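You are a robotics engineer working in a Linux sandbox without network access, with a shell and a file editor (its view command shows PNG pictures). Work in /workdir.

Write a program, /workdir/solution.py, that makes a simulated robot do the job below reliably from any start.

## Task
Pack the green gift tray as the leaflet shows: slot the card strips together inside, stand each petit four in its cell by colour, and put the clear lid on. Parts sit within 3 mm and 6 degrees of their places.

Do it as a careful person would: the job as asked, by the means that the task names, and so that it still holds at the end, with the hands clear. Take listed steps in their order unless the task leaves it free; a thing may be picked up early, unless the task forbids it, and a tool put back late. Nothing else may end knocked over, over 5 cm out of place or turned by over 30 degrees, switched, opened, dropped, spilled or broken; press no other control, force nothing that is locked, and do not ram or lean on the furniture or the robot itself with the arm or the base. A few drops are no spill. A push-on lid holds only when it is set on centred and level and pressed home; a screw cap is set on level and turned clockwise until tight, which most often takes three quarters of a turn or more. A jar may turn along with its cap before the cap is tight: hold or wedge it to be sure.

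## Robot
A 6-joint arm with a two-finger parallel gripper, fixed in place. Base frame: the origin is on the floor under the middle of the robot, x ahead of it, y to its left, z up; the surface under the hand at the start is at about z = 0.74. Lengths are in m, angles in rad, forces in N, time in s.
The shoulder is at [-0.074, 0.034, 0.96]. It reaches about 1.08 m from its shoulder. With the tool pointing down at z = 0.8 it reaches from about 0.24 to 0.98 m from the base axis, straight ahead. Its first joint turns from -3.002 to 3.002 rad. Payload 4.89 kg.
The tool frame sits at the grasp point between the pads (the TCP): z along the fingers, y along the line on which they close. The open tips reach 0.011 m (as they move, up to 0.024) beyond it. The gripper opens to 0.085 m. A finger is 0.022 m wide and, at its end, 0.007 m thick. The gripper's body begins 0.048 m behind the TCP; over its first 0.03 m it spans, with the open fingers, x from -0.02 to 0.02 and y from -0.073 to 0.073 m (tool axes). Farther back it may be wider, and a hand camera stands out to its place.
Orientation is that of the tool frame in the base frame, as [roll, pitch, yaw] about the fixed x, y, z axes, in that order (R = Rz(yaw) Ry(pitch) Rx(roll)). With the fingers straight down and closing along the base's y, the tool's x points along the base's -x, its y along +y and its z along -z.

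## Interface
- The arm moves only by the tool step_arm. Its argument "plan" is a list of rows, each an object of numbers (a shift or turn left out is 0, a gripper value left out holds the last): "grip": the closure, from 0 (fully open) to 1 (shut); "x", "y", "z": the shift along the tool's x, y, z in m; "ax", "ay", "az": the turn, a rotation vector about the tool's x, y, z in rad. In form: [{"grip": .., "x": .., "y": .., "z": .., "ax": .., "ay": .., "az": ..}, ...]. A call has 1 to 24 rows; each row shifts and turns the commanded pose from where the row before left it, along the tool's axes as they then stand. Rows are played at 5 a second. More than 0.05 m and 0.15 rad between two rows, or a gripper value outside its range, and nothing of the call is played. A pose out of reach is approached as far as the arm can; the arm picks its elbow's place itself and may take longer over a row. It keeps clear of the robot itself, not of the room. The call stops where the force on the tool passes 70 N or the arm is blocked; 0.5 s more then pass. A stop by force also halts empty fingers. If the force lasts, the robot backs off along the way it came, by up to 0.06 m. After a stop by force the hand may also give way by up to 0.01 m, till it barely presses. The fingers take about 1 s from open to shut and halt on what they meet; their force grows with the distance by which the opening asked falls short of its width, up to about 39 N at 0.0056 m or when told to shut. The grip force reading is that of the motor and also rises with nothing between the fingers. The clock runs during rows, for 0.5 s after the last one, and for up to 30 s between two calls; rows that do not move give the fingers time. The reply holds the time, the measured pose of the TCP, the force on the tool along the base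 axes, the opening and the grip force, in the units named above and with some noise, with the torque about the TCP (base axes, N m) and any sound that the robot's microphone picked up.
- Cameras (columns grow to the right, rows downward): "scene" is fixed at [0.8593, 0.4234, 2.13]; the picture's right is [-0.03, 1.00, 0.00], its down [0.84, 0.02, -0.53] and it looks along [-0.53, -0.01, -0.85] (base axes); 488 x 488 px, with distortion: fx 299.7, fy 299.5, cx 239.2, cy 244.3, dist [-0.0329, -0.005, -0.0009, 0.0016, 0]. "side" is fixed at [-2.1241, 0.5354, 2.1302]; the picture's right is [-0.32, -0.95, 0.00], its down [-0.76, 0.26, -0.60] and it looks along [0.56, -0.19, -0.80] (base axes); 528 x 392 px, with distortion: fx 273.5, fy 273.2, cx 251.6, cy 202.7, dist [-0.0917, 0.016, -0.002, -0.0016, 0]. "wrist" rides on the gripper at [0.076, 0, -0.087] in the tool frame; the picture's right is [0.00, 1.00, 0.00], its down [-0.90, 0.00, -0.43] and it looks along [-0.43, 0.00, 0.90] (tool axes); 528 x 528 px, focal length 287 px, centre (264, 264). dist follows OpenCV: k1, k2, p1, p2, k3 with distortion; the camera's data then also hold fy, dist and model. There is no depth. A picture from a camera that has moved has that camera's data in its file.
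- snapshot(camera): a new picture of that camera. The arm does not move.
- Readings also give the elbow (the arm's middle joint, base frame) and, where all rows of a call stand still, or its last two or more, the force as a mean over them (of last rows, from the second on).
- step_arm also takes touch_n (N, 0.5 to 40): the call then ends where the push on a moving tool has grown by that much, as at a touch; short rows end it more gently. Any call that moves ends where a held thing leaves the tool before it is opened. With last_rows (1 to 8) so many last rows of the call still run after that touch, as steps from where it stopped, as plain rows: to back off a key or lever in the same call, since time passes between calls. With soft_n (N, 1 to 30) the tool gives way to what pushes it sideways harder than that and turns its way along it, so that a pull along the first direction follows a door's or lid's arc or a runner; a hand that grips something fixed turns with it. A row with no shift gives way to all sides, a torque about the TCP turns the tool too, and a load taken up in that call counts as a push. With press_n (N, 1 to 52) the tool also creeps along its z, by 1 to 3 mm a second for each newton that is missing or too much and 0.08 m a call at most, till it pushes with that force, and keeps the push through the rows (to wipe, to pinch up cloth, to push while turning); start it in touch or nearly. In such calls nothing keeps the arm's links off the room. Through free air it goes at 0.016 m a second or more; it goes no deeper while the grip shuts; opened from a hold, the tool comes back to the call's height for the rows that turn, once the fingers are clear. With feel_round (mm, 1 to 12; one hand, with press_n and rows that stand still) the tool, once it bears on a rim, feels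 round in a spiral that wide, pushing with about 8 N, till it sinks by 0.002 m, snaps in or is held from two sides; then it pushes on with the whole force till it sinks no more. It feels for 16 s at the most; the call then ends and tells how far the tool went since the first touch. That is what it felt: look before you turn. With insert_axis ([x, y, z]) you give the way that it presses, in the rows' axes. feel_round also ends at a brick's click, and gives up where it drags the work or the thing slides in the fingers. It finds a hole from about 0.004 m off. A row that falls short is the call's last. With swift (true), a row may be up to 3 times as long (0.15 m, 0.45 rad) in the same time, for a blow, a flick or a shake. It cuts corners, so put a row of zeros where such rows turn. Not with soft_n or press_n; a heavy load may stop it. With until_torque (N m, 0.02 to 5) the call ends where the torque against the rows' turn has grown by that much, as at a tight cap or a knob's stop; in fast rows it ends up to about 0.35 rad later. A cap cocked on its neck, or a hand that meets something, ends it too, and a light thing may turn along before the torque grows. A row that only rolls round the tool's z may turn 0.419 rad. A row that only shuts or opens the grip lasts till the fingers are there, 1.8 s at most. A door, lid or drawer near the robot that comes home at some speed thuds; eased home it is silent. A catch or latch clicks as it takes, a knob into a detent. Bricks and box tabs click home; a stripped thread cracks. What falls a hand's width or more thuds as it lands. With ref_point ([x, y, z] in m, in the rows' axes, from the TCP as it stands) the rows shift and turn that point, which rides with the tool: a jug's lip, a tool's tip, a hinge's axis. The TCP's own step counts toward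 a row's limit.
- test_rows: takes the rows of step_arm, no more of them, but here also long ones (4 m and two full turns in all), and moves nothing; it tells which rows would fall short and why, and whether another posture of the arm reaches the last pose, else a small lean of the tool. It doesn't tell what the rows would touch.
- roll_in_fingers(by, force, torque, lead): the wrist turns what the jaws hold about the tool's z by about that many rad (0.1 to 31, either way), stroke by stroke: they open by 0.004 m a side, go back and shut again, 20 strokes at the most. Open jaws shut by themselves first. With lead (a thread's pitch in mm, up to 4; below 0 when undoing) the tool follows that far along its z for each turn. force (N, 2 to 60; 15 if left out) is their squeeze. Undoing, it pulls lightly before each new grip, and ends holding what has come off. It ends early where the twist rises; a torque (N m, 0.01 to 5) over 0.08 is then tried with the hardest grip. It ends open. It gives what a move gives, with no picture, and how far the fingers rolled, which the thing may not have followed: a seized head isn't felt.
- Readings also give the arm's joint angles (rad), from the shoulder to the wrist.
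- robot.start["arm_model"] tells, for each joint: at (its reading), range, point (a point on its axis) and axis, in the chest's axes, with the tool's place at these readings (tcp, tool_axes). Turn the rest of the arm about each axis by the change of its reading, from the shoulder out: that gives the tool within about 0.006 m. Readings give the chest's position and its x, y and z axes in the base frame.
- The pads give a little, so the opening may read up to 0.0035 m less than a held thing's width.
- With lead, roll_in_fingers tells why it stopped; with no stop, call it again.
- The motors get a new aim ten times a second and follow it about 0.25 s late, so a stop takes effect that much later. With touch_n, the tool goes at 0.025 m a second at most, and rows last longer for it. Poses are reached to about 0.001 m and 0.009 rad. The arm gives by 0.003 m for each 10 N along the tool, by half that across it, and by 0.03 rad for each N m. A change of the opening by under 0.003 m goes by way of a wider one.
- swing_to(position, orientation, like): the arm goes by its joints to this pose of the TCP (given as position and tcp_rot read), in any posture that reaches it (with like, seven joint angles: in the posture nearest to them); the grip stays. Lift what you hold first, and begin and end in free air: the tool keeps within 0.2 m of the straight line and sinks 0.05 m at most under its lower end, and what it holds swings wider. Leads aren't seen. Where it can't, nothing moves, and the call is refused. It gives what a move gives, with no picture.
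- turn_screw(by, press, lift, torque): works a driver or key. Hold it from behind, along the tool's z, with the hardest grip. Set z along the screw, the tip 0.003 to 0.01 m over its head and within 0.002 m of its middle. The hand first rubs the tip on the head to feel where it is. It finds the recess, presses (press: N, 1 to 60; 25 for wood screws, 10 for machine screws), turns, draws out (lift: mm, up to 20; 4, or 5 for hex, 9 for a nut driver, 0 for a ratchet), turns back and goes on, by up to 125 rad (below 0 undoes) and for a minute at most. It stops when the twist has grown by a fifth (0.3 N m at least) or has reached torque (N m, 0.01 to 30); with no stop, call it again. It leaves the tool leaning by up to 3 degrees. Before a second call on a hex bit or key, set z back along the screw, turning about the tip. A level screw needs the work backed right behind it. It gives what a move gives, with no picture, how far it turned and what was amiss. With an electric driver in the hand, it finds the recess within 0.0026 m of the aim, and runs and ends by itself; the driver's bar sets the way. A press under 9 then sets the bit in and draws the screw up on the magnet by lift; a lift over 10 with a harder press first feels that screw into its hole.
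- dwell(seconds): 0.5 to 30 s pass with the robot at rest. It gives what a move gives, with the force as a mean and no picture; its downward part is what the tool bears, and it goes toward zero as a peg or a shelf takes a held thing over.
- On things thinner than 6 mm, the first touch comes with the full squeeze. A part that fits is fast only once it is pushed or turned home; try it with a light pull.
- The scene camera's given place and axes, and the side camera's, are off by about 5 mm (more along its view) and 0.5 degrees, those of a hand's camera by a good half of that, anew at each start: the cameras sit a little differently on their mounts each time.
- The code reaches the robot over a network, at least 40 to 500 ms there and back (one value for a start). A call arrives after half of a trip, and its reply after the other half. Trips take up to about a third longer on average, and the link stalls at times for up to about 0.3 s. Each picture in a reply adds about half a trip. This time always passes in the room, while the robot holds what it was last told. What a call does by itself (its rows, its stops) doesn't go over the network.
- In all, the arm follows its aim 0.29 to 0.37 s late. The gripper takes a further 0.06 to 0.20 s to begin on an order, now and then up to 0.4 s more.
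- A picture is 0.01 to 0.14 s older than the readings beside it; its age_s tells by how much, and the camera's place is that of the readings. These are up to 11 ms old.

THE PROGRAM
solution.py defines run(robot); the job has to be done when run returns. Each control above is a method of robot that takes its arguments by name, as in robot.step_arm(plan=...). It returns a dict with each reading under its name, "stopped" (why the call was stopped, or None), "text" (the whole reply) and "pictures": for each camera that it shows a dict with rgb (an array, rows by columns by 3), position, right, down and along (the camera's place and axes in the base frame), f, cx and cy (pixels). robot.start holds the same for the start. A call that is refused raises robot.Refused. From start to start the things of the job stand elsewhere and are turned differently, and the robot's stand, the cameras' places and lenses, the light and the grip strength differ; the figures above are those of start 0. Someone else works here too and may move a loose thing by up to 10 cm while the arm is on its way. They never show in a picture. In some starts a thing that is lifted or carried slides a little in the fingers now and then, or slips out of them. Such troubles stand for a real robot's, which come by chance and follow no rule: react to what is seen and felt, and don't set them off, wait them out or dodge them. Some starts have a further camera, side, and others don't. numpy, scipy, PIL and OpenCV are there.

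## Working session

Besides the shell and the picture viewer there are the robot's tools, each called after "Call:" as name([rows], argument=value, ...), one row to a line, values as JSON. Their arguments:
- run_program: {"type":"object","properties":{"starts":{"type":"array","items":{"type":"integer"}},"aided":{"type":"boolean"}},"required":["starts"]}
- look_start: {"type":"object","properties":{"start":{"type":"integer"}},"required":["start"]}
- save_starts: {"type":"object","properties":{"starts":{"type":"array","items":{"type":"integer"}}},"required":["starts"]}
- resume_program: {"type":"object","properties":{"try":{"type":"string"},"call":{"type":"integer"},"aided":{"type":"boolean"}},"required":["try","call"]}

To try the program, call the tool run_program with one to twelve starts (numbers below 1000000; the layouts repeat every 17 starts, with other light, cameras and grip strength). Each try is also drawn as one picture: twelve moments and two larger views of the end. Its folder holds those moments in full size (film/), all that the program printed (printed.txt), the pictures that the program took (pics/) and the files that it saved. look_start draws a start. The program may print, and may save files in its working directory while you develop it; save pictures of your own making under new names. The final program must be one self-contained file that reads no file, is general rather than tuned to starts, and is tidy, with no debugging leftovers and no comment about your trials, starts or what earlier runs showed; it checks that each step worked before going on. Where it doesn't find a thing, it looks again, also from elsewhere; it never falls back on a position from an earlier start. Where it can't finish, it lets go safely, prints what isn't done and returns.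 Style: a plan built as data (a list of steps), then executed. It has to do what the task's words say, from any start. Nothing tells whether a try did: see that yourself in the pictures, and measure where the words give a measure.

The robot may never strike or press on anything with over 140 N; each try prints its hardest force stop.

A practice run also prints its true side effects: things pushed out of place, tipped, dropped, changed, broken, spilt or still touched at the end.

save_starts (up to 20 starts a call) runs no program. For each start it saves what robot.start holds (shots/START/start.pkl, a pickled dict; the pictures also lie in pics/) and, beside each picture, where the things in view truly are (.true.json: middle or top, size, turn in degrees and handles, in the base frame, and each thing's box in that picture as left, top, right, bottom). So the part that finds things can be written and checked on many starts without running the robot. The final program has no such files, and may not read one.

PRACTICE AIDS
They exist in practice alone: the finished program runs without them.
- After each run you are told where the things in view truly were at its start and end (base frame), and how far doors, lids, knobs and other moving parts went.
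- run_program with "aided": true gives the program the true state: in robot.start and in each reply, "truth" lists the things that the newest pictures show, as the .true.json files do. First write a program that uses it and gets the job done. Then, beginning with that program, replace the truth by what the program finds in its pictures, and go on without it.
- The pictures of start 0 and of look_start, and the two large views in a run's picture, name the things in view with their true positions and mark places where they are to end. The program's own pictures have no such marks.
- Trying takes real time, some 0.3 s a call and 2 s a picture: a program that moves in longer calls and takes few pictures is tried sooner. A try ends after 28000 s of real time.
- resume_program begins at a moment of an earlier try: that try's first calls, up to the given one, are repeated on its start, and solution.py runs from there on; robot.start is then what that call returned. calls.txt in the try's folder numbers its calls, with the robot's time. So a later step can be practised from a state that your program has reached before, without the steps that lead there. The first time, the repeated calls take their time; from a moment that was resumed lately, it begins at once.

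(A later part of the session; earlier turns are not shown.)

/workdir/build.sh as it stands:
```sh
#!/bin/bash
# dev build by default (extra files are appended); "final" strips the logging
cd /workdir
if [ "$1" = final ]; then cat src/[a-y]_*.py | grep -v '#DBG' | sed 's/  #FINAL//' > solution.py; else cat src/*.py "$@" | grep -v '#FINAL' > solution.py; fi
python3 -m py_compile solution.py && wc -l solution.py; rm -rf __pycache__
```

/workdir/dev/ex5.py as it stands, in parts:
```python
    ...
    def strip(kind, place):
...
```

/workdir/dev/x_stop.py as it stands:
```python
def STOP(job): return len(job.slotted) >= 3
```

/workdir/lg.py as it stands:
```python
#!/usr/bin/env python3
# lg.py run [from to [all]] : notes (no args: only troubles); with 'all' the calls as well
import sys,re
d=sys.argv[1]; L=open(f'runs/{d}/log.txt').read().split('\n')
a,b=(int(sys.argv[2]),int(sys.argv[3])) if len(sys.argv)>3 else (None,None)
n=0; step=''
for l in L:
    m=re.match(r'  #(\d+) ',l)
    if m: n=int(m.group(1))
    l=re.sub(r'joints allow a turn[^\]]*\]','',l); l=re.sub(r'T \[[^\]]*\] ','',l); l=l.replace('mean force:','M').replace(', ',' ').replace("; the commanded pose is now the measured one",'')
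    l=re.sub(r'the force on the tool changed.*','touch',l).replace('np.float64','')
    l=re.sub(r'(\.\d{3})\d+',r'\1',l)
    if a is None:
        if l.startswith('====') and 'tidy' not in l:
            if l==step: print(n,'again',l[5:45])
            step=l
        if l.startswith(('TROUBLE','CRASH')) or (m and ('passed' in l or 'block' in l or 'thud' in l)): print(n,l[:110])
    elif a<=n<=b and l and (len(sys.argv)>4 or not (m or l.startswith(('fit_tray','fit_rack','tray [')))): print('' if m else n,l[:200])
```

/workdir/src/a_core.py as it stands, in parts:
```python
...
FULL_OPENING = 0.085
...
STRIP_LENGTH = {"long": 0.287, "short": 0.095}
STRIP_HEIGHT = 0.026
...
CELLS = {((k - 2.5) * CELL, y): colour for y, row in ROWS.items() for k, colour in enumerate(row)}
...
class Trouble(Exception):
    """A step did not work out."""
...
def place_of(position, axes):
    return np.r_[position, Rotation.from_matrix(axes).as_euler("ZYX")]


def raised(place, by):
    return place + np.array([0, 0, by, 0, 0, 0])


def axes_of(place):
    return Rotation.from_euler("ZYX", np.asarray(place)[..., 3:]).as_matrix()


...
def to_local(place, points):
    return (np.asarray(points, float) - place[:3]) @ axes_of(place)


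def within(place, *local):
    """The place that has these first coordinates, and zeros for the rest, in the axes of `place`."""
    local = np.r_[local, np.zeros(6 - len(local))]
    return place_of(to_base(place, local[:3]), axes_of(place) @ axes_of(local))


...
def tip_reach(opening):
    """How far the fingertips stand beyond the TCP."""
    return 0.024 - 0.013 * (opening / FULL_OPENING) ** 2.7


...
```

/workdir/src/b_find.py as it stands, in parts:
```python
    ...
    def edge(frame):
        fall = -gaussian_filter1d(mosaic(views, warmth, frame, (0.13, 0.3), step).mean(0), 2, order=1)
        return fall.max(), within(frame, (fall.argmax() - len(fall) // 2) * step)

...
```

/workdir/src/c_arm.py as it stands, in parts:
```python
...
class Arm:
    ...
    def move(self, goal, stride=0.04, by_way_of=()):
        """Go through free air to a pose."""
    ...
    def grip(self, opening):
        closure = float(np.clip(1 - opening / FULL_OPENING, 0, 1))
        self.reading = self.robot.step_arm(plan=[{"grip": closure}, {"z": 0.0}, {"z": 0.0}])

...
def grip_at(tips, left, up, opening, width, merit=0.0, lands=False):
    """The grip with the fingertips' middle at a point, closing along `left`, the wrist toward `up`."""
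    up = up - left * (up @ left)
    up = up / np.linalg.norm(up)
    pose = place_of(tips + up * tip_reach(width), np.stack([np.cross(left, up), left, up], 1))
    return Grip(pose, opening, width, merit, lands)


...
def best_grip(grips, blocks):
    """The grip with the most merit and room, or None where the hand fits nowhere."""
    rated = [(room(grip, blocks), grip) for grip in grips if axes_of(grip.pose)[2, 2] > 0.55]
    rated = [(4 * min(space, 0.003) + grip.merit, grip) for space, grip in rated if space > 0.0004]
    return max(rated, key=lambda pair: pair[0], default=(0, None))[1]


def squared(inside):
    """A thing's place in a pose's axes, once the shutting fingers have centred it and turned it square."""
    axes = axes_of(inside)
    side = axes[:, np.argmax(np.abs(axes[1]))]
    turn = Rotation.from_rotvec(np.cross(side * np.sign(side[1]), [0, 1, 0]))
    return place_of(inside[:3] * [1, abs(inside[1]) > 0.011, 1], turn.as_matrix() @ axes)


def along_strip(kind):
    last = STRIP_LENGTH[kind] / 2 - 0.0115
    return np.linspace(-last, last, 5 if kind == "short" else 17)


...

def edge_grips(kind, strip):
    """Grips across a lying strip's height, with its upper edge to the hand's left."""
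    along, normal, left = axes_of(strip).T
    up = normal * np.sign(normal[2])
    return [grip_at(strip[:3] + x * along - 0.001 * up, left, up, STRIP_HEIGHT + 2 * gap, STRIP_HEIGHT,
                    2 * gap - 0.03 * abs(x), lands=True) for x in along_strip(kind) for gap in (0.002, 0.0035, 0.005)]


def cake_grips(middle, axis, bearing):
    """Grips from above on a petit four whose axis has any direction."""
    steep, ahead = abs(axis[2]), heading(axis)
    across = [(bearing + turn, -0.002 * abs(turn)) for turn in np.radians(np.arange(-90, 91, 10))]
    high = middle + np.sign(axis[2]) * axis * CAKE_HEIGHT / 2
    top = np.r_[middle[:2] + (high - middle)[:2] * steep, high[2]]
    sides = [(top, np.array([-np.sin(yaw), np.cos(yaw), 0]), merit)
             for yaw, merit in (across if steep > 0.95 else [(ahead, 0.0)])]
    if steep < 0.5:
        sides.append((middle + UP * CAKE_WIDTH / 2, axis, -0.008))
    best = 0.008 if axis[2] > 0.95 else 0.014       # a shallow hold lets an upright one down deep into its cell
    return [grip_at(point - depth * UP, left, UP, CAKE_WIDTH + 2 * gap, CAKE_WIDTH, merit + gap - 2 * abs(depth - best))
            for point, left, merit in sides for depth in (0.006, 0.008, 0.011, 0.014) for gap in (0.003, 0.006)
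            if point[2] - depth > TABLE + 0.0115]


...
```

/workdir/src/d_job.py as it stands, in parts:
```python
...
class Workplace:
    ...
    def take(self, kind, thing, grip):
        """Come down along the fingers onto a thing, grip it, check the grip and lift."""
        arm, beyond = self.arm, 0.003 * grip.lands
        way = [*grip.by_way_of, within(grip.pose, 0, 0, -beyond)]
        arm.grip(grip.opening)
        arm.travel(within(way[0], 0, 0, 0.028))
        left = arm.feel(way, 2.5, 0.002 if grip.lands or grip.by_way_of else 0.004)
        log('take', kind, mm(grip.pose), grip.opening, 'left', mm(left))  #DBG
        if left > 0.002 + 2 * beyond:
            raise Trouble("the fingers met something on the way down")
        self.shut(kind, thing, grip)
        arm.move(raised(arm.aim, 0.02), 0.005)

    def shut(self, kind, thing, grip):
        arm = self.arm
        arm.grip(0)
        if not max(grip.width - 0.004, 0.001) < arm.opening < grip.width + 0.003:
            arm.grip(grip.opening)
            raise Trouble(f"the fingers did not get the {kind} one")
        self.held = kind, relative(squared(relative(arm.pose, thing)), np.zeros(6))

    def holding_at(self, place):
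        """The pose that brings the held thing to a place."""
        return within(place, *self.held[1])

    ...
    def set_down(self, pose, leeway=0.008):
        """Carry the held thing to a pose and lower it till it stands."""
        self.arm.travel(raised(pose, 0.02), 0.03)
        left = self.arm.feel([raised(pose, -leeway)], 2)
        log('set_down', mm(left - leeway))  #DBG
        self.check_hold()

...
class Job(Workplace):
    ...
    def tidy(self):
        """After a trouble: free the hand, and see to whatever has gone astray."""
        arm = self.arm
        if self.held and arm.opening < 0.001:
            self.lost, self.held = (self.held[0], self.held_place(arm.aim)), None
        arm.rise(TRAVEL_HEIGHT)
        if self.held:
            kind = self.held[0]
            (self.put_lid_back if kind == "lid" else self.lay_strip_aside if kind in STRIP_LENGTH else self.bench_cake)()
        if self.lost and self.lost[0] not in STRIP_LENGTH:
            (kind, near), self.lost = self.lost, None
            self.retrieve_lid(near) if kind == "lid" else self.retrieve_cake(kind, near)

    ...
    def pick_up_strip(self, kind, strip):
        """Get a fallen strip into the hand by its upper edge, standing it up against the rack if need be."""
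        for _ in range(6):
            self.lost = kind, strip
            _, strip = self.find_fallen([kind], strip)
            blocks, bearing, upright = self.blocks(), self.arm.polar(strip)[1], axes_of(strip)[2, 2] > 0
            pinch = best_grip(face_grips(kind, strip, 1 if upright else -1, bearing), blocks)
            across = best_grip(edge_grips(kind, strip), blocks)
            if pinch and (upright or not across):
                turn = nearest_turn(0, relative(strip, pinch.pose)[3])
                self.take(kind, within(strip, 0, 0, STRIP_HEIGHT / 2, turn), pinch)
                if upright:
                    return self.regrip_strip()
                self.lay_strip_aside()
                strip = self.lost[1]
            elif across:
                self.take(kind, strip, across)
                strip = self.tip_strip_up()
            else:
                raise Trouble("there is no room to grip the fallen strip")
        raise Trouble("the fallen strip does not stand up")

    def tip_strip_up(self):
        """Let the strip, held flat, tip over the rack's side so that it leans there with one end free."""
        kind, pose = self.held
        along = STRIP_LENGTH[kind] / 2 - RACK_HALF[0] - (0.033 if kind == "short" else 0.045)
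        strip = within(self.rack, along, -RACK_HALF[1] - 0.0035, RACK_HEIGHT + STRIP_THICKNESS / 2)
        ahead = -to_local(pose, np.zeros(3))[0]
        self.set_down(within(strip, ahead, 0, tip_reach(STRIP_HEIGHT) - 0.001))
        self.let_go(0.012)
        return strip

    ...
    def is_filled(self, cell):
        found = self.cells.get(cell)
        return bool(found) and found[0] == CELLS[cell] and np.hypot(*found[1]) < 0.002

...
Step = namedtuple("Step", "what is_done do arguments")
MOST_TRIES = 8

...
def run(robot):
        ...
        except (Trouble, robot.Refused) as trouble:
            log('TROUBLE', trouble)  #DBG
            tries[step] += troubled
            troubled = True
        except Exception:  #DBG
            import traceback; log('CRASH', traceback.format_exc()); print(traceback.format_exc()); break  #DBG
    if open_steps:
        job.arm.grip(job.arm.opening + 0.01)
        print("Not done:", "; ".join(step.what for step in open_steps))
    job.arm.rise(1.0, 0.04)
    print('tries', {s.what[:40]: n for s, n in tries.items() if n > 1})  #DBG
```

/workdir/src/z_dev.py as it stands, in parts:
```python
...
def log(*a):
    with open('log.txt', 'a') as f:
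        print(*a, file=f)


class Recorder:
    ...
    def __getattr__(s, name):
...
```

View /workdir/v/a.png

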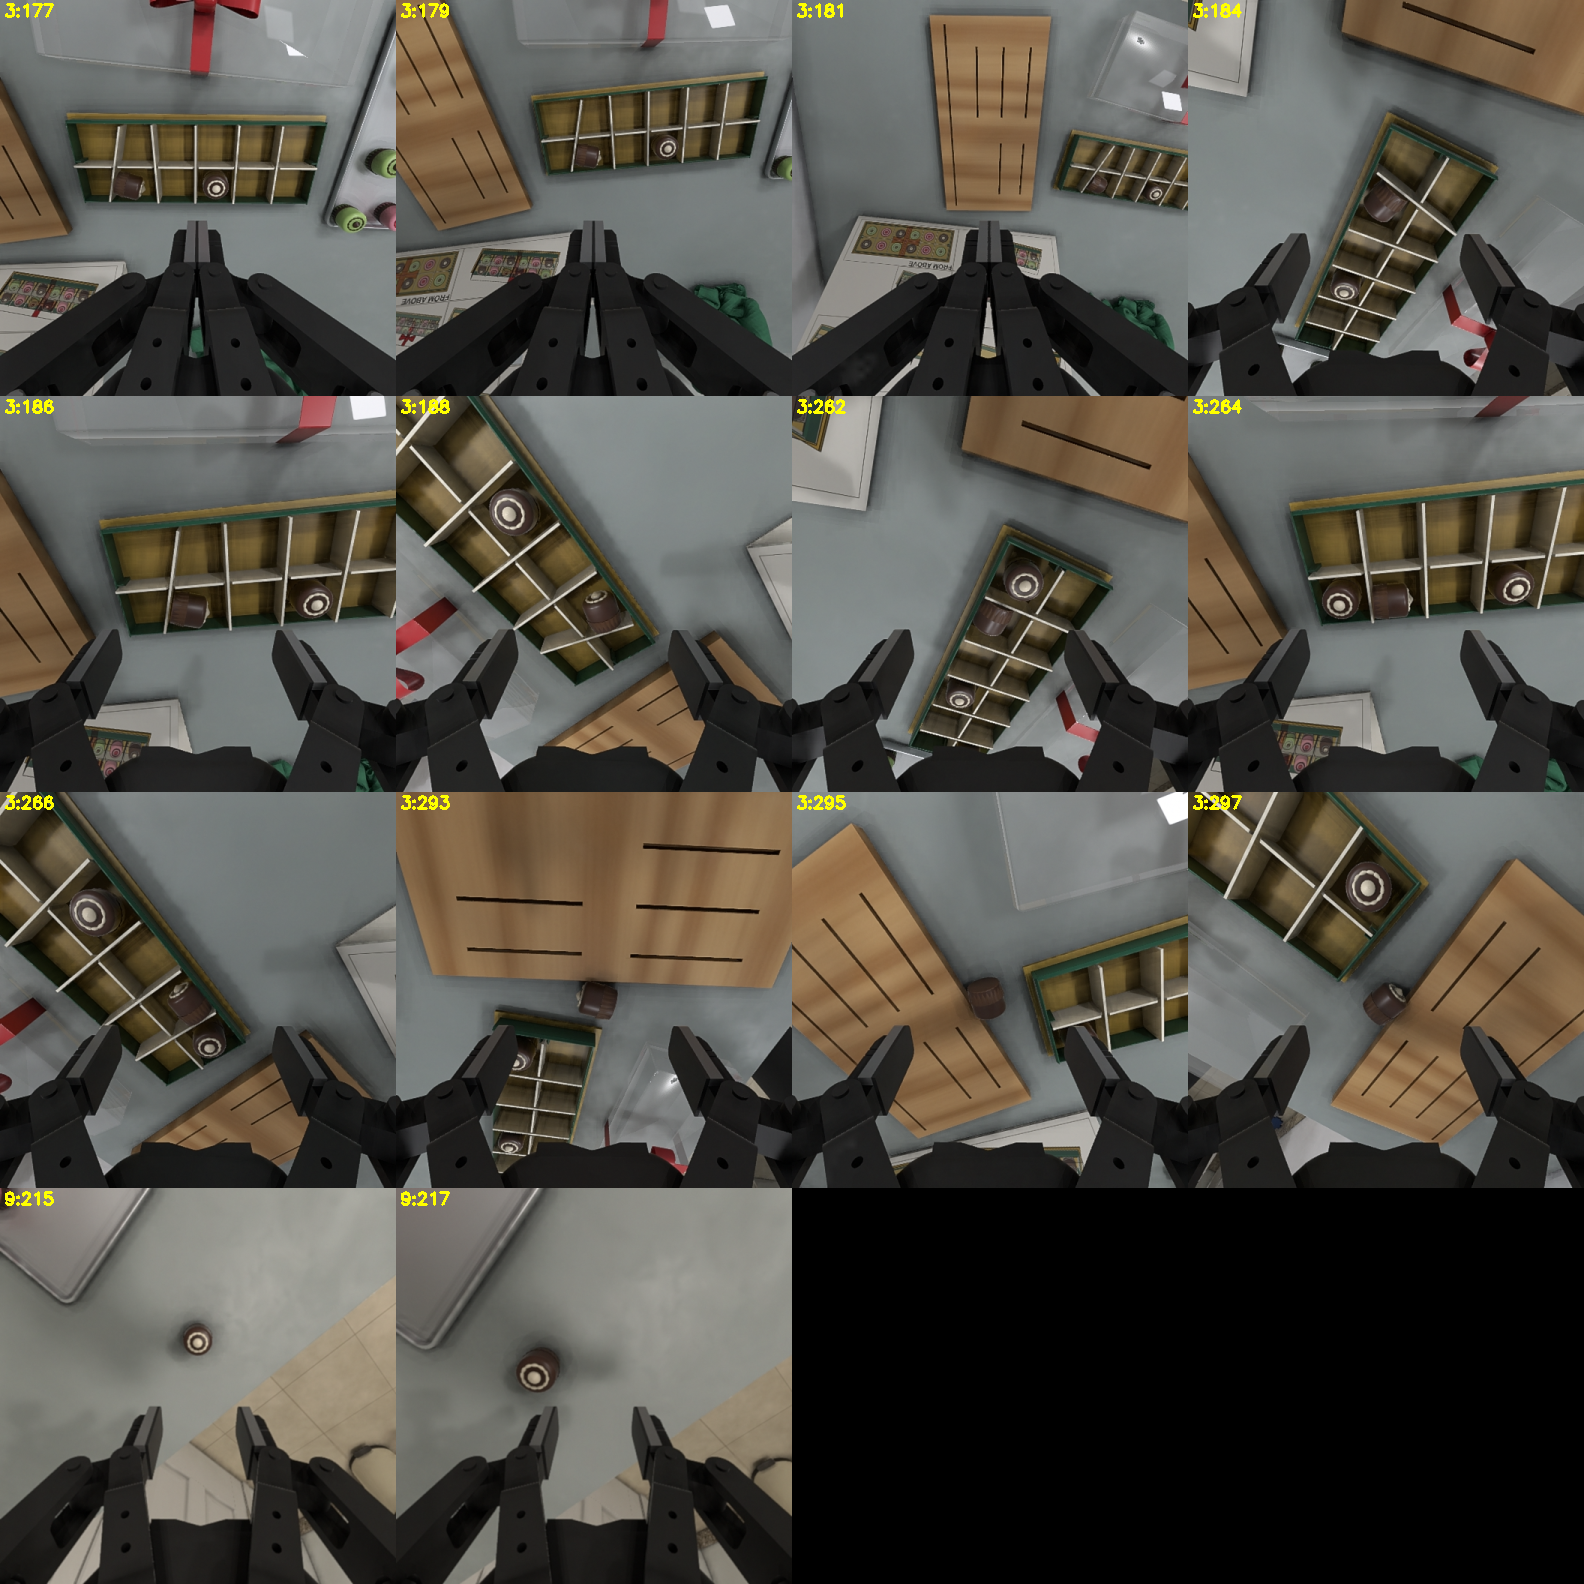

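```bash
cd /workdir && cat > ed.py <<'EOF'
def sub(path, old, new):
    path = path if '/' in path else {'a': 'src/a_core.py', 'bf': 'src/b_fallen.py', 'b': 'src/b_find.py', 'c': 'src/c_arm.py', 'd': 'src/d_job.py', 'z': 'src/z_dev.py'}[path]
    s = open(path).read(); assert s.count(old) == 1, (path, old, s.count(old)); open(path, 'w').write(s.replace(old, new))
def between(path, a, b, new):
    path = {'a': 'src/a_core.py', 'bf': 'src/b_fallen.py', 'b': 'src/b_find.py', 'c': 'src/c_arm.py', 'd': 'src/d_job.py', 'z': 'src/z_dev.py'}[path]
    s = open(path).read(); i = s.index(a); j = s.index(b, i) if b else len(s); open(path, 'w').write(s[:i] + new + s[j:])
EOF
python3 - <<'EOF'
from ed import *
between('c', 'def edge_grips(', 'def cake_grips(', '''def face_up(strip):
    """A lying strip's place with z out of its upper face and y toward its upper edge."""
    _, normal, left = axes_of(strip).T
    up = normal * np.sign(normal[2])
    flat = place_of(strip[:3], np.stack([np.cross(left, up), left, up], 1))
    flat[5] *= abs(flat[5]) > 0.12
    return flat


def edge_grips(kind, flat):
    """Grips across a lying strip's height, the hand tipped a little so that the pads' corners get down to it."""
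    along, left, up = axes_of(flat).T
    for x, gap in product(along_strip(kind), (0.002, 0.0035, 0.005)):
        yield grip_at(flat[:3] + (x + 0.011) * along + 0.0003 * up, left, up - 0.12 * along,
                      STRIP_HEIGHT + 2 * gap, STRIP_HEIGHT, 2 * gap - 0.03 * abs(x), lands=True)


''')
sub('c', '''    turn = Rotation.from_rotvec(np.cross(side * np.sign(side[1]), [0, 1, 0]))
''', '''    angle = np.arccos(min(abs(side[1]), 1))
    turn = Rotation.from_rotvec(np.cross(side * np.sign(side[1]), [0, 1, 0]) / np.sinc(angle / np.pi))
''')
sub('d', '''            raise Trouble("the fingers met something on the way down")
        self.shut''', '''            raise Trouble("the fingers met something on the way down")
        if grip.lands:
            arm.move(raised(arm.aim, -0.001))
        self.shut''')
sub('d', "if not max(grip.width - 0.004, 0.001) < arm.opening < grip.width + 0.003:", "if not max(grip.width - 0.006, 0.001) < arm.opening < grip.width + 0.006:")
sub('d', "across = best_grip(edge_grips(kind, strip), blocks)", "across = best_grip(edge_grips(kind, face_up(strip)), blocks)")
sub('d', "self.take(kind, strip, across)", "self.take(kind, face_up(strip), across)")
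sub('d', '''        kind, pose = self.held
        along = STRIP_LENGTH''', '''        kind = self.held[0]
        along = STRIP_LENGTH''')
sub('d', '''        ahead = -to_local(pose, np.zeros(3))[0]
        self.set_down(within(strip, ahead, 0, tip_reach(STRIP_HEIGHT) - 0.001))
''', '''        self.set_down(self.holding_at(strip))
''')
sub('d', "MOST_TRIES = 8", "MOST_TRIES = 10")
EOF
cat > dev/x_chaos.py <<'EOF'


CHAOS = globals().get('CHAOS', {'long': 1, 'short': 1, 'brown': 1, 'pink': 1, 'green': 1, 'lid': 1})
SEED = globals().get('SEED', 0)


def PRELUDE(job):
    rec = job.arm.robot
    rng = np.random.default_rng(SEED + int(abs(rec.start['pictures']['wrist']['rgb'].sum()) % 1000))
    plain = Recorder.__getattr__(rec, 'step_arm')
    S = {'left': None, 'done': set()}
    def step_arm(plan, **o):
        key = (len(job.slotted), sum(job.is_filled(c) for c in CELLS))
        moving = any(abs(r.get(k, 0)) > 1e-5 for r in plan for k in 'xyz')
        if not job.held: S['left'] = None
        elif key not in S['done']:
            S['done'].add(key)
            if rng.random() < CHAOS.get(job.held[0], 0): S['left'] = int(rng.integers(7, 31))
        if S['left'] is not None and moving:
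            if S['left'] < len(plan):
                k, S['left'] = S['left'], None
                rows = [dict(r) for r in plan[:k + 3]]
                rows[k]['grip'] = float(1 - (job.arm.opening + 0.012) / FULL_OPENING)
                log('CHAOS drop', job.held[0], 'row', k, 'of', len(plan))
                r = plain(plan=rows, **o)
                if r['position'][2] < 0.83:
                    plain(plan=[{'z': -0.02}, {'z': -0.02}])
                r = plain(plan=[{'grip': 1.0}, {'z': 0.0}, {'z': 0.0}])
                r['stopped'] = 'stopped: the held thing left the tool'
                return r
            S['left'] -= len(plan)
        return plain(plan=plan, **o)
    rec.step_arm = step_arm
EOF
echo "CHAOS = {'long': 1, 'short': 1}
def STOP(job): return len(job.slotted) >= 6 and all(job.is_slotted(*s) for s in STRIPS)" > dev/x_cfg.py
sed -i "s/if l.startswith(('TROUBLE','CRASH'))/if l.startswith(('TROUBLE','CRASH','CHAOS'))/" lg.py
./rs.py 016_start4 106; ./build.sh dev/resume.py dev/x_stop.py
```

```text
1700 solution.py
```

Call:
resume_program(try="016_start4", call=106)

```text
start 4: the program ran to its end; ended at 344 s after 37 calls; force stops 0; side effects: none; picture: runs/023_start4/film.png
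truly, at the start (base frame, m): green gift tray middle [0.373, 0.581, 0.752], turned -44.0 degrees; long card strip middle [0.605, 0.294, 0.759], turned 50.0 degrees; short card strip middle [0.465, 0.321, 0.759], turned 50.0 degrees; short card strip middle [0.495, 0.295, 0.759], turned 50.0 degrees; short card strip middle [0.526, 0.27, 0.759], turned 50.0 degrees; short card strip middle [0.555, 0.428, 0.759], turned 50.0 degrees; short card strip middle [0.585, 0.403, 0.759], turned 50.0 degrees; brown chocolate petit four middle [-0.1, 0.772, 0.757], turned 150.0 degrees; pink raspberry petit four middle [-0.007, 0.638, 0.757], turned 131.0 degrees; green pistachio petit four middle [0.075, 0.549, 0.757], turned 2.0 degrees; brown chocolate petit four middle [-0.035, 0.838, 0.757], turned -37.0 degrees; pink raspberry petit four middle [0.095, 0.718, 0.761], turned -45.0 degrees; green pistachio petit four middle [0.138, 0.675, 0.761], turned -45.0 degrees; green pistachio petit four middle [0.18, 0.718, 0.761], turned -45.0 degrees; pink raspberry petit four middle [0.138, 0.76, 0.761], turned -45.0 degrees; brown chocolate petit four middle [0.095, 0.803, 0.761], turned -45.0 degrees
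truly, at the end (base frame, m): green gift tray middle [0.377, 0.583, 0.752], turned -45.0 degrees; long card strip middle [0.378, 0.582, 0.757], turned -45.0 degrees; short card strip middle [0.31, 0.65, 0.757], turned 46.0 degrees; short card strip middle [0.343, 0.616, 0.757], turned 46.0 degrees; short card strip middle [0.525, 0.27, 0.759], turned 50.0 degrees; short card strip middle [0.554, 0.429, 0.759], turned 50.0 degrees; short card strip middle [0.585, 0.403, 0.759], turned 50.0 degrees; brown chocolate petit four middle [-0.1, 0.772, 0.757], turned 150.0 degrees; pink raspberry petit four middle [-0.007, 0.638, 0.757], turned 131.0 degrees; green pistachio petit four middle [0.075, 0.549, 0.757], turned 2.0 degrees; brown chocolate petit four middle [-0.035, 0.838, 0.757], turned -37.0 degrees; pink raspberry petit four middle [0.095, 0.718, 0.761], turned -45.0 degrees; green pistachio petit four middle [0.138, 0.675, 0.761], turned -45.0 degrees; green pistachio petit four middle [0.18, 0.718, 0.761], turned -45.0 degrees; pink raspberry petit four middle [0.138, 0.76, 0.761], turned -45.0 degrees; brown chocolate petit four middle [0.095, 0.803, 0.761], turned -45.0 degrees
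Not done: slot in the short strip at 0 mm; slot in the short strip at 48 mm; slot in the short strip at 96 mm; stand a brown petit four at (-24, 24) mm; stand a brown petit four at (120, 24) mm; stand a brown petit four at (-120, -24) mm; stand a brown petit four at (24, -24) mm; stand a pink petit four at (-72, 24) mm; stand a pink petit four at (72, 24) mm; stand a pink petit four at (-72, -24) mm; stand a pink petit four at (72, -24) mm; stand a green petit four at (-120, 24) mm; stand a green petit four at (24, 24) mm; stand a green petit four at (-24, -24) mm; stand a green petit four at (120, -24) mm; put the lid on
tries {}
```

```bash
cd /workdir && d=$(ls runs | tail -1); echo $d; ./lg.py $d 106 200 all | grep -v "pic" | cut -c1-130 | tail -42
```

```text
023_start4
   #113 t269.3 n19  [515.1 162.9 848.1] [-3.14 0.002 -2.802] F [0.4 0.2 0.4] w 0.085 0.1 M [-0.1 -0.35 0.09]
   #115 t274.4 n19  [538.3 187.8 847.7] [-3.138 0.002 1.377] F [-0.3 -0.3 0.5] w 0.085 0.1 M [-0.02 0.33 -0.06]
116 slots [np.float32(2.080) np.float32(2.991)]
116 fit 3 short [535.2 167.2 747.4] [50.0 -0.0 -61.0] up [-0.67 0.56 0.49] 0.207
   #117 t280.3 n3  [538.3 187.8 847.7] [-3.138 0.002 1.377] F [-0.6 -0.1 -0.5] w 0.014 0.0 M [0.02 0.18 -0.03]
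   #118 t286.1 n24  [491.9 155.2 847.8] [-2.677 -0.003 -2.276] F [0.0 0.6 0.6] w 0.014 0.1 
   #119 t288.0 n5  [489.7 154.4 795.5] [-2.68 0.004 -2.278] F [0.6 0.8 0.4] w 0.014 0.1 M [0.3 0.01 -0.06]
   #120 t290.5 n8 {'touch_n': 2.5} [501.1 146.7 768.6] [-2.68 0.004 -2.278] F [-0.5 -0.7 0.3] w 0.014 0.1 
120   feel [-0.0 -2.1 -2.2 -7.0 -3.0 -0.7]
120 take short [501.1 148.8 770.8 870.6 -1.0 -460.9] 0.014 left 0.0
   #121 t292.4 n3  [501.9 146.5 771.0] [-2.672 0.005 -2.279] F [0.3 -2.0 6.6] w 0.005 18.8 M [1.15 -1.49 4.13]
   #122 t294.8 n7  [500.8 145.8 789.1] [-2.681 0.004 -2.278] F [1.1 0.3 -0.5] w 0.002 15.0 M [-0.26 -0.28 0.09]
   #123 t298.5 n14  [633.9 219.2 801.9] [3.14 -0.007 -2.277] F [0.4 -0.2 -0.2] w 0.002 14.8 M [0.25 0.06 -0.25]
   #124 t302.1 n17 {'touch_n': 2} [635.0 219.9 779.4] [3.14 -0.007 -2.277] F [-1.2 -0.6 0.3] w 0.002 14.9 stopped in row 14: touch
124 set_down -2.5
   #125 t303.6 n3  [635.0 219.9 779.4] [3.14 -0.007 -2.277] F [0.0 -0.1 -0.6] w 0.006 0.0 M [-0.2 0.06 0.21]
   #126 t307.1 n13  [677.1 268.1 775.2] [3.14 -0.007 -2.277] F [-0.2 0.5 0.2] w 0.006 0.0 M [-0.12 0.2 -0.15]
   #127 t309.1 n3  [677.1 268.0 775.3] [3.14 -0.007 -2.277] F [0.1 -0.1 -0.2] w 0.001 14.4 M [0.12 -0.08 -0.13]
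   #128 t314.6 n23  [362.5 634.9 857.3] [3.141 -0.009 -2.339] F [0.8 -0.5 -0.4] w 0.001 14.7 M [-0.61 0.21 -0.3]
129 fit_tray 0.79 30 132
129 tray [-0.2 -0.1 -1.0]
129 fit_end 22.0 -1.0
   #130 t316.8 n4  [362.1 633.3 818.3] [-3.138 -0.101 -2.34] F [-0.1 0.3 0.4] w 0.001 15.0 M [-0.11 -0.2 -0.4]
   #131 t319.9 n11 {'touch_n': 5} [360.5 635.0 795.5] [-3.138 -0.1 -2.34] F [0.5 -0.5 0.0] w 0.001 14.7 
   #132 t321.4 n3 {'touch_n': 5} [364.2 635.8 795.7] [-3.138 -0.101 -2.34] F [0.4 0.0 -0.2] w 0.001 15.0 
   #133 t323.4 n5 {'touch_n': 5} [362.4 635.5 794.7] [-3.138 -0.009 -2.34] F [-0.2 -0.6 0.3] w 0.001 15.6 
   #134 t326.3 n10 {'touch_n': 5} [361.8 635.1 779.2] [-3.136 -0.007 -2.34] F [1.0 -0.5 2.5] w 0.001 15.5 
134   feel [2.1 0.0 2.9 -2.9 0.0 -5.6]
134 short_of -3.0
   #135 t328.1 n3  [361.5 635.1 778.4] [-3.136 -0.007 -2.34] F [0.4 -0.7 0.2] w 0.012 0.0 M [0.09 -0.21 0.64]
   #136 t330.4 n7  [361.7 635.8 817.6] [-3.136 -0.007 -2.34] F [0.3 -0.3 0.2] w 0.012 0.1 M [0.17 -0.01 -0.01]
   #137 t332.1 n3  [361.7 635.8 817.5] [-3.136 -0.007 -2.34] F [0.7 0.2 -0.5] w 0.000 17.6 M [0.2 0.02 0.12]
   #138 t334.1 n5  [341.3 615.2 809.5] [-3.14 0.0 -2.34] F [0.3 -0.1 -0.4] w 0.000 16.4 M [-0.31 0.02 -0.06]
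   #139 t337.1 n11 {'touch_n': 5} [341.5 615.6 793.8] [-3.14 0.0 -2.34] F [0.5 0.3 0.5] w 0.000 11.4 stopped in row 11: touch
139 press_home -0.2
   #140 t339.7 n8  [374.5 584.2 930.5] [-3.14 0.0 -2.34] F [-0.1 1.2 0.0] w 0.000 17.0 M [-0.05 -0.28 -0.15]
141 fit_tray 0.93 85 152
141 tray [2.9 1.5 -11.2]
141 inspect [1.9 7.6] {}
141   line short [-0.3 6.4]
   #142 t342.1 n3  [374.5 584.3 930.5] [-3.14 0.0 -2.34] F [0.2 -0.1 -0.1] w 0.010 0.0 M [0.02 0.06 0.11]
   #143 t343.8 n4  [373.4 581.4 1001.2] [-3.14 0.0 -2.34] F [-0.2 0.1 -0.2] w 0.010 0.0 M [-0.08 -0.4 0.8]
```

```bash
cd /workdir && sed -i 's/^        print("Not done:", /        if "STOP" not in globals() or not STOP(job):  #DBG\n         print("Not done:", "; ".join(step.what for step in open_steps)[:100])  #DBG\n        print("Not done:", /; s/\(print("Not done:", "; ".join(step.what for step in open_steps))\)$/\1  #FINAL/' src/d_job.py && tail -8 src/d_job.py && ./build.sh dev/x_cfg.py dev/x_chaos.py
```

```text
            import traceback; log('CRASH', traceback.format_exc()); print(traceback.format_exc()); break  #DBG
    if open_steps:
        job.arm.grip(job.arm.opening + 0.01)
        if "STOP" not in globals() or not STOP(job):  #DBG
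         print("Not done:", "; ".join(step.what for step in open_steps)[:100])  #DBG
        print("Not done:", "; ".join(step.what for step in open_steps))  #FINAL
    job.arm.rise(1.0, 0.04)
    print('tries', {s.what[:40]: n for s, n in tries.items() if n > 1})  #DBG
1734 solution.py
```

Call:
run_program(starts=[5,6,7,8,10,11], aided=true)

```text
start 5: the program ran to its end; ended at 968 s after 344 calls; force stops 0; side effects: none; picture: runs/024_start5/film.png
truly, at the start (base frame, m): green gift tray middle [0.394, 0.585, 0.752], turned 132.0 degrees; long card strip middle [0.559, 0.248, 0.759], turned 45.0 degrees; short card strip middle [0.422, 0.288, 0.759], turned 45.0 degrees; short card strip middle [0.45, 0.259, 0.759], turned 45.0 degrees; short card strip middle [0.478, 0.231, 0.759], turned 45.0 degrees; short card strip middle [0.521, 0.386, 0.759], turned 45.0 degrees; short card strip middle [0.549, 0.358, 0.759], turned 45.0 degrees; brown chocolate petit four middle [-0.088, 0.773, 0.757], turned -165.0 degrees; pink raspberry petit four middle [0.079, 0.55, 0.757], turned 6.0 degrees; green pistachio petit four middle [0.095, 0.633, 0.761], turned -45.0 degrees; brown chocolate petit four middle [0.007, 0.822, 0.757], turned -53.0 degrees; pink raspberry petit four middle [0.095, 0.718, 0.761], turned -45.0 degrees; green pistachio petit four middle [0.123, 0.676, 0.761], turned 148.0 degrees; green pistachio petit four middle [0.18, 0.718, 0.761], turned -45.0 degrees; pink raspberry petit four middle [0.138, 0.76, 0.761], turned -45.0 degrees; brown chocolate petit four middle [0.095, 0.803, 0.761], turned -45.0 degrees
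truly, at the end (base frame, m): green gift tray middle [0.395, 0.584, 0.752], turned 132.0 degrees; long card strip middle [0.395, 0.583, 0.757], turned -48.0 degrees; short card strip middle [0.423, 0.34, 0.753], turned 44.0 degrees; short card strip middle [0.332, 0.655, 0.757], turned 42.0 degrees; short card strip middle [0.48, 0.229, 0.759], turned 45.0 degrees; short card strip middle [0.522, 0.384, 0.759], turned 45.0 degrees; short card strip middle [0.551, 0.356, 0.759], turned 45.0 degrees; brown chocolate petit four middle [-0.088, 0.773, 0.757], turned -165.0 degrees; pink raspberry petit four middle [0.079, 0.55, 0.757], turned 6.0 degrees; green pistachio petit four middle [0.095, 0.633, 0.761], turned -45.0 degrees; brown chocolate petit four middle [0.007, 0.822, 0.757], turned -53.0 degrees; pink raspberry petit four middle [0.095, 0.718, 0.761], turned -45.0 degrees; green pistachio petit four middle [0.123, 0.676, 0.761], turned 148.0 degrees; green pistachio petit four middle [0.18, 0.718, 0.761], turned -45.0 degrees; pink raspberry petit four middle [0.138, 0.76, 0.761], turned -45.0 degrees; brown chocolate petit four middle [0.095, 0.803, 0.761], turned -45.0 degrees
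Not done: slot in the short strip at -48 mm; slot in the short strip at 0 mm; slot in the short strip at 48 mm
tries {'slot in the long strip at 0 mm': 2, 'slot in the short strip at -96 mm': 2, 'slot in the short strip at -48 mm': 10}

start 6: the program ran to its end; ended at 1045 s after 358 calls; force stops 0; side effects: none; picture: runs/024_start6/film.png
truly, at the start (base frame, m): green gift tray middle [0.502, 0.498, 0.752], turned -40.0 degrees; long card strip middle [0.736, 0.212, 0.759], turned 43.0 degrees; short card strip middle [0.6, 0.255, 0.759], turned 43.0 degrees; short card strip middle [0.627, 0.226, 0.759], turned 43.0 degrees; short card strip middle [0.655, 0.197, 0.759], turned 43.0 degrees; short card strip middle [0.701, 0.351, 0.759], turned 43.0 degrees; short card strip middle [0.729, 0.322, 0.759], turned 43.0 degrees; brown chocolate petit four middle [0.035, 0.72, 0.757], turned 124.0 degrees; pink raspberry petit four middle [0.194, 0.605, 0.761], turned -45.0 degrees; green pistachio petit four middle [0.162, 0.517, 0.757], turned 59.0 degrees; brown chocolate petit four middle [0.194, 0.689, 0.761], turned -45.0 degrees; pink raspberry petit four middle [0.237, 0.647, 0.761], turned -45.0 degrees; green pistachio petit four middle [0.252, 0.581, 0.761], turned 28.0 degrees; green pistachio petit four middle [0.322, 0.647, 0.761], turned -45.0 degrees; pink raspberry petit four middle [0.296, 0.689, 0.761], turned 50.0 degrees; brown chocolate petit four middle [0.132, 0.795, 0.757], turned 66.0 degrees
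truly, at the end (base frame, m): green gift tray middle [0.502, 0.498, 0.752], turned -40.0 degrees; long card strip middle [0.499, 0.498, 0.767], turned -39.0 degrees; short card strip middle [0.6, 0.255, 0.759], turned 43.0 degrees; short card strip middle [0.627, 0.226, 0.759], turned 43.0 degrees; short card strip middle [0.655, 0.197, 0.759], turned 43.0 degrees; short card strip middle [0.701, 0.351, 0.759], turned 43.0 degrees; short card strip middle [0.729, 0.322, 0.759], turned 43.0 degrees; brown chocolate petit four middle [0.035, 0.72, 0.757], turned 124.0 degrees; pink raspberry petit four middle [0.194, 0.605, 0.761], turned -45.0 degrees; brown chocolate petit four middle [0.194, 0.689, 0.761], turned -45.0 degrees; pink raspberry petit four middle [0.237, 0.647, 0.761], turned -45.0 degrees; green pistachio petit four middle [0.252, 0.581, 0.761], turned 28.0 degrees; green pistachio petit four middle [0.322, 0.647, 0.761], turned -45.0 degrees; pink raspberry petit four middle [0.296, 0.689, 0.761], turned 50.0 degrees; brown chocolate petit four middle [0.132, 0.795, 0.757], turned 66.0 degrees; green pistachio petit four middle [0.379, 0.7, 0.761], turned -103.0 degrees
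Not done: slot in the long strip at 0 mm; slot in the short strip at -96 mm; slot in the short strip at -48 mm
tries {'slot in the long strip at 0 mm': 10}

start 7: the program ran to its end; ended at 1205 s after 368 calls; force stops 0; side effects: none; picture: runs/024_start7/film.png
truly, at the start (base frame, m): green gift tray middle [0.466, 0.397, 0.752], turned -44.0 degrees; long card strip middle [0.698, 0.1, 0.759], turned 43.0 degrees; short card strip middle [0.562, 0.143, 0.759], turned 43.0 degrees; short card strip middle [0.589, 0.114, 0.759], turned 43.0 degrees; short card strip middle [0.616, 0.085, 0.759], turned 43.0 degrees; short card strip middle [0.664, 0.239, 0.759], turned 43.0 degrees; short card strip middle [0.691, 0.21, 0.759], turned 43.0 degrees; brown chocolate petit four middle [0.012, 0.636, 0.757], turned -90.0 degrees; pink raspberry petit four middle [0.089, 0.472, 0.757], turned -139.0 degrees; green pistachio petit four middle [0.133, 0.419, 0.757], turned 58.0 degrees; brown chocolate petit four middle [0.144, 0.591, 0.761], turned -111.0 degrees; pink raspberry petit four middle [0.192, 0.549, 0.761], turned 0.0 degrees; green pistachio petit four middle [0.222, 0.468, 0.761], turned 47.0 degrees; green pistachio petit four middle [0.286, 0.541, 0.761], turned -45.0 degrees; pink raspberry petit four middle [0.244, 0.583, 0.761], turned -45.0 degrees; brown chocolate petit four middle [0.202, 0.626, 0.761], turned -45.0 degrees
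truly, at the end (base frame, m): green gift tray middle [0.466, 0.397, 0.752], turned -44.0 degrees; long card strip middle [0.558, 0.341, 0.772], turned -21.0 degrees; short card strip middle [0.562, 0.143, 0.759], turned 43.0 degrees; short card strip middle [0.589, 0.114, 0.759], turned 43.0 degrees; short card strip middle [0.617, 0.085, 0.759], turned 43.0 degrees; short card strip middle [0.664, 0.239, 0.759], turned 43.0 degrees; short card strip middle [0.691, 0.21, 0.759], turned 43.0 degrees; brown chocolate petit four middle [0.012, 0.636, 0.757], turned -90.0 degrees; pink raspberry petit four middle [0.089, 0.472, 0.757], turned -139.0 degrees; green pistachio petit four middle [0.133, 0.419, 0.757], turned 58.0 degrees; brown chocolate petit four middle [0.144, 0.591, 0.761], turned -111.0 degrees; pink raspberry petit four middle [0.192, 0.549, 0.761], turned 0.0 degrees; green pistachio petit four middle [0.222, 0.468, 0.761], turned 47.0 degrees; green pistachio petit four middle [0.286, 0.541, 0.761], turned -45.0 degrees; pink raspberry petit four middle [0.244, 0.583, 0.761], turned -45.0 degrees; brown chocolate petit four middle [0.202, 0.626, 0.761], turned -45.0 degrees
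Not done: slot in the long strip at 0 mm; slot in the short strip at -96 mm; slot in the short strip at -48 mm
tries {'slot in the long strip at 0 mm': 10}

start 8: the program ran to its end; ended at 827 s after 341 calls; force stops 0; side effects: none; picture: runs/024_start8/film.png
truly, at the start (base frame, m): green gift tray middle [0.488, 0.473, 0.752], turned -44.0 degrees; long card strip middle [0.677, 0.162, 0.759], turned 34.0 degrees; short card strip middle [0.55, 0.227, 0.759], turned 34.0 degrees; short card strip middle [0.572, 0.194, 0.759], turned 34.0 degrees; short card strip middle [0.594, 0.161, 0.759], turned 34.0 degrees; short card strip middle [0.666, 0.305, 0.759], turned 34.0 degrees; short card strip middle [0.688, 0.272, 0.759], turned 34.0 degrees; brown chocolate petit four middle [0.038, 0.607, 0.757], turned 174.0 degrees; pink raspberry petit four middle [0.092, 0.502, 0.757], turned -38.0 degrees; green pistachio petit four middle [0.177, 0.535, 0.761], turned 75.0 degrees; brown chocolate petit four middle [0.069, 0.727, 0.757], turned -40.0 degrees; pink raspberry petit four middle [0.122, 0.624, 0.761], turned -79.0 degrees; green pistachio petit four middle [0.244, 0.569, 0.761], turned -45.0 degrees; green pistachio petit four middle [0.286, 0.612, 0.761], turned -45.0 degrees; pink raspberry petit four middle [0.244, 0.654, 0.761], turned -45.0 degrees; brown chocolate petit four middle [0.127, 0.802, 0.757], turned -160.0 degrees
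truly, at the end (base frame, m): green gift tray middle [0.49, 0.472, 0.752], turned -44.0 degrees; long card strip middle [0.49, 0.472, 0.757], turned -44.0 degrees; short card strip middle [0.456, 0.505, 0.757], turned 47.0 degrees; short card strip middle [0.594, 0.161, 0.759], turned 34.0 degrees; short card strip middle [0.666, 0.305, 0.759], turned 34.0 degrees; short card strip middle [0.688, 0.272, 0.759], turned 33.0 degrees; brown chocolate petit four middle [0.038, 0.607, 0.757], turned 174.0 degrees; pink raspberry petit four middle [0.092, 0.502, 0.757], turned -38.0 degrees; green pistachio petit four middle [0.177, 0.535, 0.761], turned 75.0 degrees; brown chocolate petit four middle [0.069, 0.727, 0.757], turned -40.0 degrees; pink raspberry petit four middle [0.122, 0.624, 0.761], turned -79.0 degrees; green pistachio petit four middle [0.244, 0.569, 0.761], turned -45.0 degrees; green pistachio petit four middle [0.286, 0.612, 0.761], turned -45.0 degrees; pink raspberry petit four middle [0.244, 0.654, 0.761], turned -45.0 degrees; brown chocolate petit four middle [0.127, 0.802, 0.757], turned -160.0 degrees; green pistachio petit four middle [0.314, 0.648, 0.761], turned -135.0 degrees
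Not done: slot in the short strip at -48 mm; slot in the short strip at 0 mm; slot in the short strip at 48 mm
tries {'slot in the long strip at 0 mm': 2, 'slot in the short strip at -96 mm': 2, 'slot in the short strip at -48 mm': 10}

start 10: the program ran to its end; ended at 1028 s after 341 calls; force stops 0; side effects: none; picture: runs/024_start10/film.png
truly, at the start (base frame, m): green gift tray middle [0.335, 0.556, 0.752], turned -55.0 degrees; long card strip middle [0.522, 0.251, 0.759], turned 40.0 degrees; short card strip middle [0.388, 0.302, 0.759], turned 40.0 degrees; short card strip middle [0.414, 0.271, 0.759], turned 40.0 degrees; short card strip middle [0.44, 0.24, 0.759], turned 40.0 degrees; short card strip middle [0.496, 0.392, 0.759], turned 40.0 degrees; short card strip middle [0.521, 0.361, 0.759], turned 40.0 degrees; brown chocolate petit four middle [-0.025, 0.682, 0.761], turned -45.0 degrees; pink raspberry petit four middle [0.004, 0.552, 0.757], turned 7.0 degrees; green pistachio petit four middle [0.054, 0.524, 0.757], turned -128.0 degrees; brown chocolate petit four middle [0.018, 0.725, 0.761], turned -45.0 degrees; pink raspberry petit four middle [0.06, 0.682, 0.761], turned -45.0 degrees; green pistachio petit four middle [0.103, 0.64, 0.761], turned -45.0 degrees; green pistachio petit four middle [0.145, 0.682, 0.761], turned -45.0 degrees; pink raspberry petit four middle [0.103, 0.725, 0.761], turned -45.0 degrees; brown chocolate petit four middle [-0.032, 0.963, 0.757], turned -146.0 degrees
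truly, at the end (base frame, m): green gift tray middle [0.335, 0.556, 0.752], turned -55.0 degrees; long card strip middle [0.385, 0.519, 0.769], turned -43.0 degrees; short card strip middle [0.388, 0.302, 0.759], turned 40.0 degrees; short card strip middle [0.414, 0.272, 0.759], turned 40.0 degrees; short card strip middle [0.439, 0.241, 0.759], turned 40.0 degrees; short card strip middle [0.496, 0.392, 0.759], turned 40.0 degrees; short card strip middle [0.521, 0.361, 0.759], turned 40.0 degrees; brown chocolate petit four middle [-0.025, 0.682, 0.761], turned -45.0 degrees; pink raspberry petit four middle [0.004, 0.552, 0.757], turned 7.0 degrees; green pistachio petit four middle [0.054, 0.524, 0.757], turned -128.0 degrees; brown chocolate petit four middle [0.018, 0.725, 0.761], turned -45.0 degrees; pink raspberry petit four middle [0.06, 0.682, 0.761], turned -45.0 degrees; green pistachio petit four middle [0.103, 0.64, 0.761], turned -45.0 degrees; green pistachio petit four middle [0.145, 0.682, 0.761], turned -45.0 degrees; pink raspberry petit four middle [0.103, 0.725, 0.761], turned -45.0 degrees; brown chocolate petit four middle [-0.032, 0.963, 0.757], turned -146.0 degrees
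Not done: slot in the long strip at 0 mm; slot in the short strip at -96 mm; slot in the short strip at -48 mm
tries {'slot in the long strip at 0 mm': 10}

start 11: the program ran to its end; ended at 1672 s after 525 calls; force stops 0; side effects: none; picture: runs/024_start11/film.png
truly, at the start (base frame, m): green gift tray middle [0.383, 0.599, 0.752], turned -45.0 degrees; long card strip middle [0.59, 0.302, 0.759], turned 57.0 degrees; short card strip middle [0.448, 0.312, 0.759], turned 57.0 degrees; short card strip middle [0.481, 0.29, 0.759], turned 57.0 degrees; short card strip middle [0.514, 0.268, 0.759], turned 57.0 degrees; short card strip middle [0.524, 0.429, 0.759], turned 57.0 degrees; short card strip middle [0.558, 0.407, 0.759], turned 57.0 degrees; brown chocolate petit four middle [-0.004, 0.714, 0.761], turned 57.0 degrees; pink raspberry petit four middle [0.029, 0.613, 0.757], turned -156.0 degrees; green pistachio petit four middle [0.055, 0.553, 0.757], turned 165.0 degrees; brown chocolate petit four middle [0.053, 0.76, 0.761], turned -45.0 degrees; pink raspberry petit four middle [0.082, 0.71, 0.761], turned -59.0 degrees; green pistachio petit four middle [0.148, 0.664, 0.761], turned -60.0 degrees; green pistachio petit four middle [0.18, 0.718, 0.761], turned -45.0 degrees; pink raspberry petit four middle [0.138, 0.76, 0.761], turned -45.0 degrees; brown chocolate petit four middle [0.019, 0.928, 0.757], turned -7.0 degrees
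truly, at the end (base frame, m): green gift tray middle [0.383, 0.599, 0.752], turned -45.0 degrees; long card strip middle [0.436, 0.567, 0.769], turned -31.0 degrees; short card strip middle [0.447, 0.313, 0.759], turned 57.0 degrees; short card strip middle [0.48, 0.291, 0.759], turned 57.0 degrees; short card strip middle [0.513, 0.269, 0.759], turned 57.0 degrees; short card strip middle [0.524, 0.43, 0.759], turned 57.0 degrees; short card strip middle [0.557, 0.408, 0.759], turned 57.0 degrees; brown chocolate petit four middle [-0.004, 0.714, 0.761], turned 57.0 degrees; pink raspberry petit four middle [0.029, 0.613, 0.757], turned -156.0 degrees; green pistachio petit four middle [0.055, 0.553, 0.757], turned 165.0 degrees; brown chocolate petit four middle [0.053, 0.76, 0.761], turned -45.0 degrees; pink raspberry petit four middle [0.082, 0.71, 0.761], turned -59.0 degrees; green pistachio petit four middle [0.148, 0.664, 0.761], turned -60.0 degrees; green pistachio petit four middle [0.18, 0.718, 0.761], turned -45.0 degrees; pink raspberry petit four middle [0.138, 0.76, 0.761], turned -45.0 degrees; brown chocolate petit four middle [0.019, 0.928, 0.757], turned -7.0 degrees
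Not done: slot in the long strip at 0 mm; slot in the short strip at -96 mm; slot in the short strip at -48 mm
tries {'slot in the long strip at 0 mm': 10}
```

```bash
cd /workdir; for d in $(ls runs | grep ^024); do echo "--- $d"; ./lg.py $d | grep -v again | cut -c1-70; done
```

```text
--- 024_start10
33 CHAOS drop long row 17 of 21
35 TROUBLE stopped: the held thing left the tool
67 TROUBLE what has fallen is nowhere to be seen
100 TROUBLE what has fallen is nowhere to be seen
139 TROUBLE what has fallen is nowhere to be seen
178 TROUBLE what has fallen is nowhere to be seen
210 TROUBLE what has fallen is nowhere to be seen
243 TROUBLE what has fallen is nowhere to be seen
275 TROUBLE what has fallen is nowhere to be seen
307 TROUBLE what has fallen is nowhere to be seen
339 TROUBLE what has fallen is nowhere to be seen
--- 024_start11
32 CHAOS drop long row 17 of 21
34 TROUBLE stopped: the held thing left the tool
94 TROUBLE what has fallen is nowhere to be seen
148 TROUBLE what has fallen is nowhere to be seen
201 TROUBLE what has fallen is nowhere to be seen
254 TROUBLE what has fallen is nowhere to be seen
308 TROUBLE what has fallen is nowhere to be seen
361 TROUBLE what has fallen is nowhere to be seen
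414 TROUBLE what has fallen is nowhere to be seen
467 TROUBLE what has fallen is nowhere to be seen
523 TROUBLE what has fallen is nowhere to be seen
--- 024_start5
32 CHAOS drop long row 12 of 22
34 TROUBLE stopped: the held thing left the tool
92 CHAOS drop short row 5 of 20
94 TROUBLE stopped: the held thing left the tool
123 CHAOS drop short row 1 of 21
125 TROUBLE stopped: the held thing left the tool
135 TROUBLE stopped in row 7: the held thing left the tool
167 TROUBLE what has fallen is nowhere to be seen
198 TROUBLE what has fallen is nowhere to be seen
222 TROUBLE what has fallen is nowhere to be seen
246 TROUBLE what has fallen is nowhere to be seen
270 TROUBLE what has fallen is nowhere to be seen
294 TROUBLE what has fallen is nowhere to be seen
318 TROUBLE what has fallen is nowhere to be seen
342 TROUBLE what has fallen is nowhere to be seen
--- 024_start6
34 CHAOS drop long row 3 of 4
37 TROUBLE stopped: the held thing left the tool
68 TROUBLE what has fallen is nowhere to be seen
107 TROUBLE what has fallen is nowhere to be seen
139 TROUBLE what has fallen is nowhere to be seen
185 TROUBLE what has fallen is nowhere to be seen
224 TROUBLE what has fallen is nowhere to be seen
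255 TROUBLE what has fallen is nowhere to be seen
286 TROUBLE what has fallen is nowhere to be seen
318 TROUBLE what has fallen is nowhere to be seen
356 TROUBLE what has fallen is nowhere to be seen
--- 024_start7
32 CHAOS drop long row 14 of 21
34 TROUBLE stopped: the held thing left the tool
73 TROUBLE what has fallen is nowhere to be seen
112 TROUBLE what has fallen is nowhere to be seen
150 TROUBLE what has fallen is nowhere to be seen
188 TROUBLE what has fallen is nowhere to be seen
227 TROUBLE what has fallen is nowhere to be seen
265 TROUBLE what has fallen is nowhere to be seen
303 TROUBLE what has fallen is nowhere to be seen
335 TROUBLE what has fallen is nowhere to be seen
366 TROUBLE what has fallen is nowhere to be seen
--- 024_start8
32 CHAOS drop long row 7 of 20
34 TROUBLE stopped: the held thing left the tool
91 CHAOS drop short row 9 of 18
93 TROUBLE stopped: the held thing left the tool
163 CHAOS drop short row 16 of 18
165 TROUBLE stopped: the held thing left the tool
183 TROUBLE what has fallen is nowhere to be seen
201 TROUBLE what has fallen is nowhere to be seen
219 TROUBLE what has fallen is nowhere to be seen
237 TROUBLE what has fallen is nowhere to be seen
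255 TROUBLE what has fallen is nowhere to be seen
279 TROUBLE what has fallen is nowhere to be seen
297 TROUBLE what has fallen is nowhere to be seen
315 TROUBLE what has fallen is nowhere to be seen
339 TROUBLE what has fallen is nowhere to be seen
```

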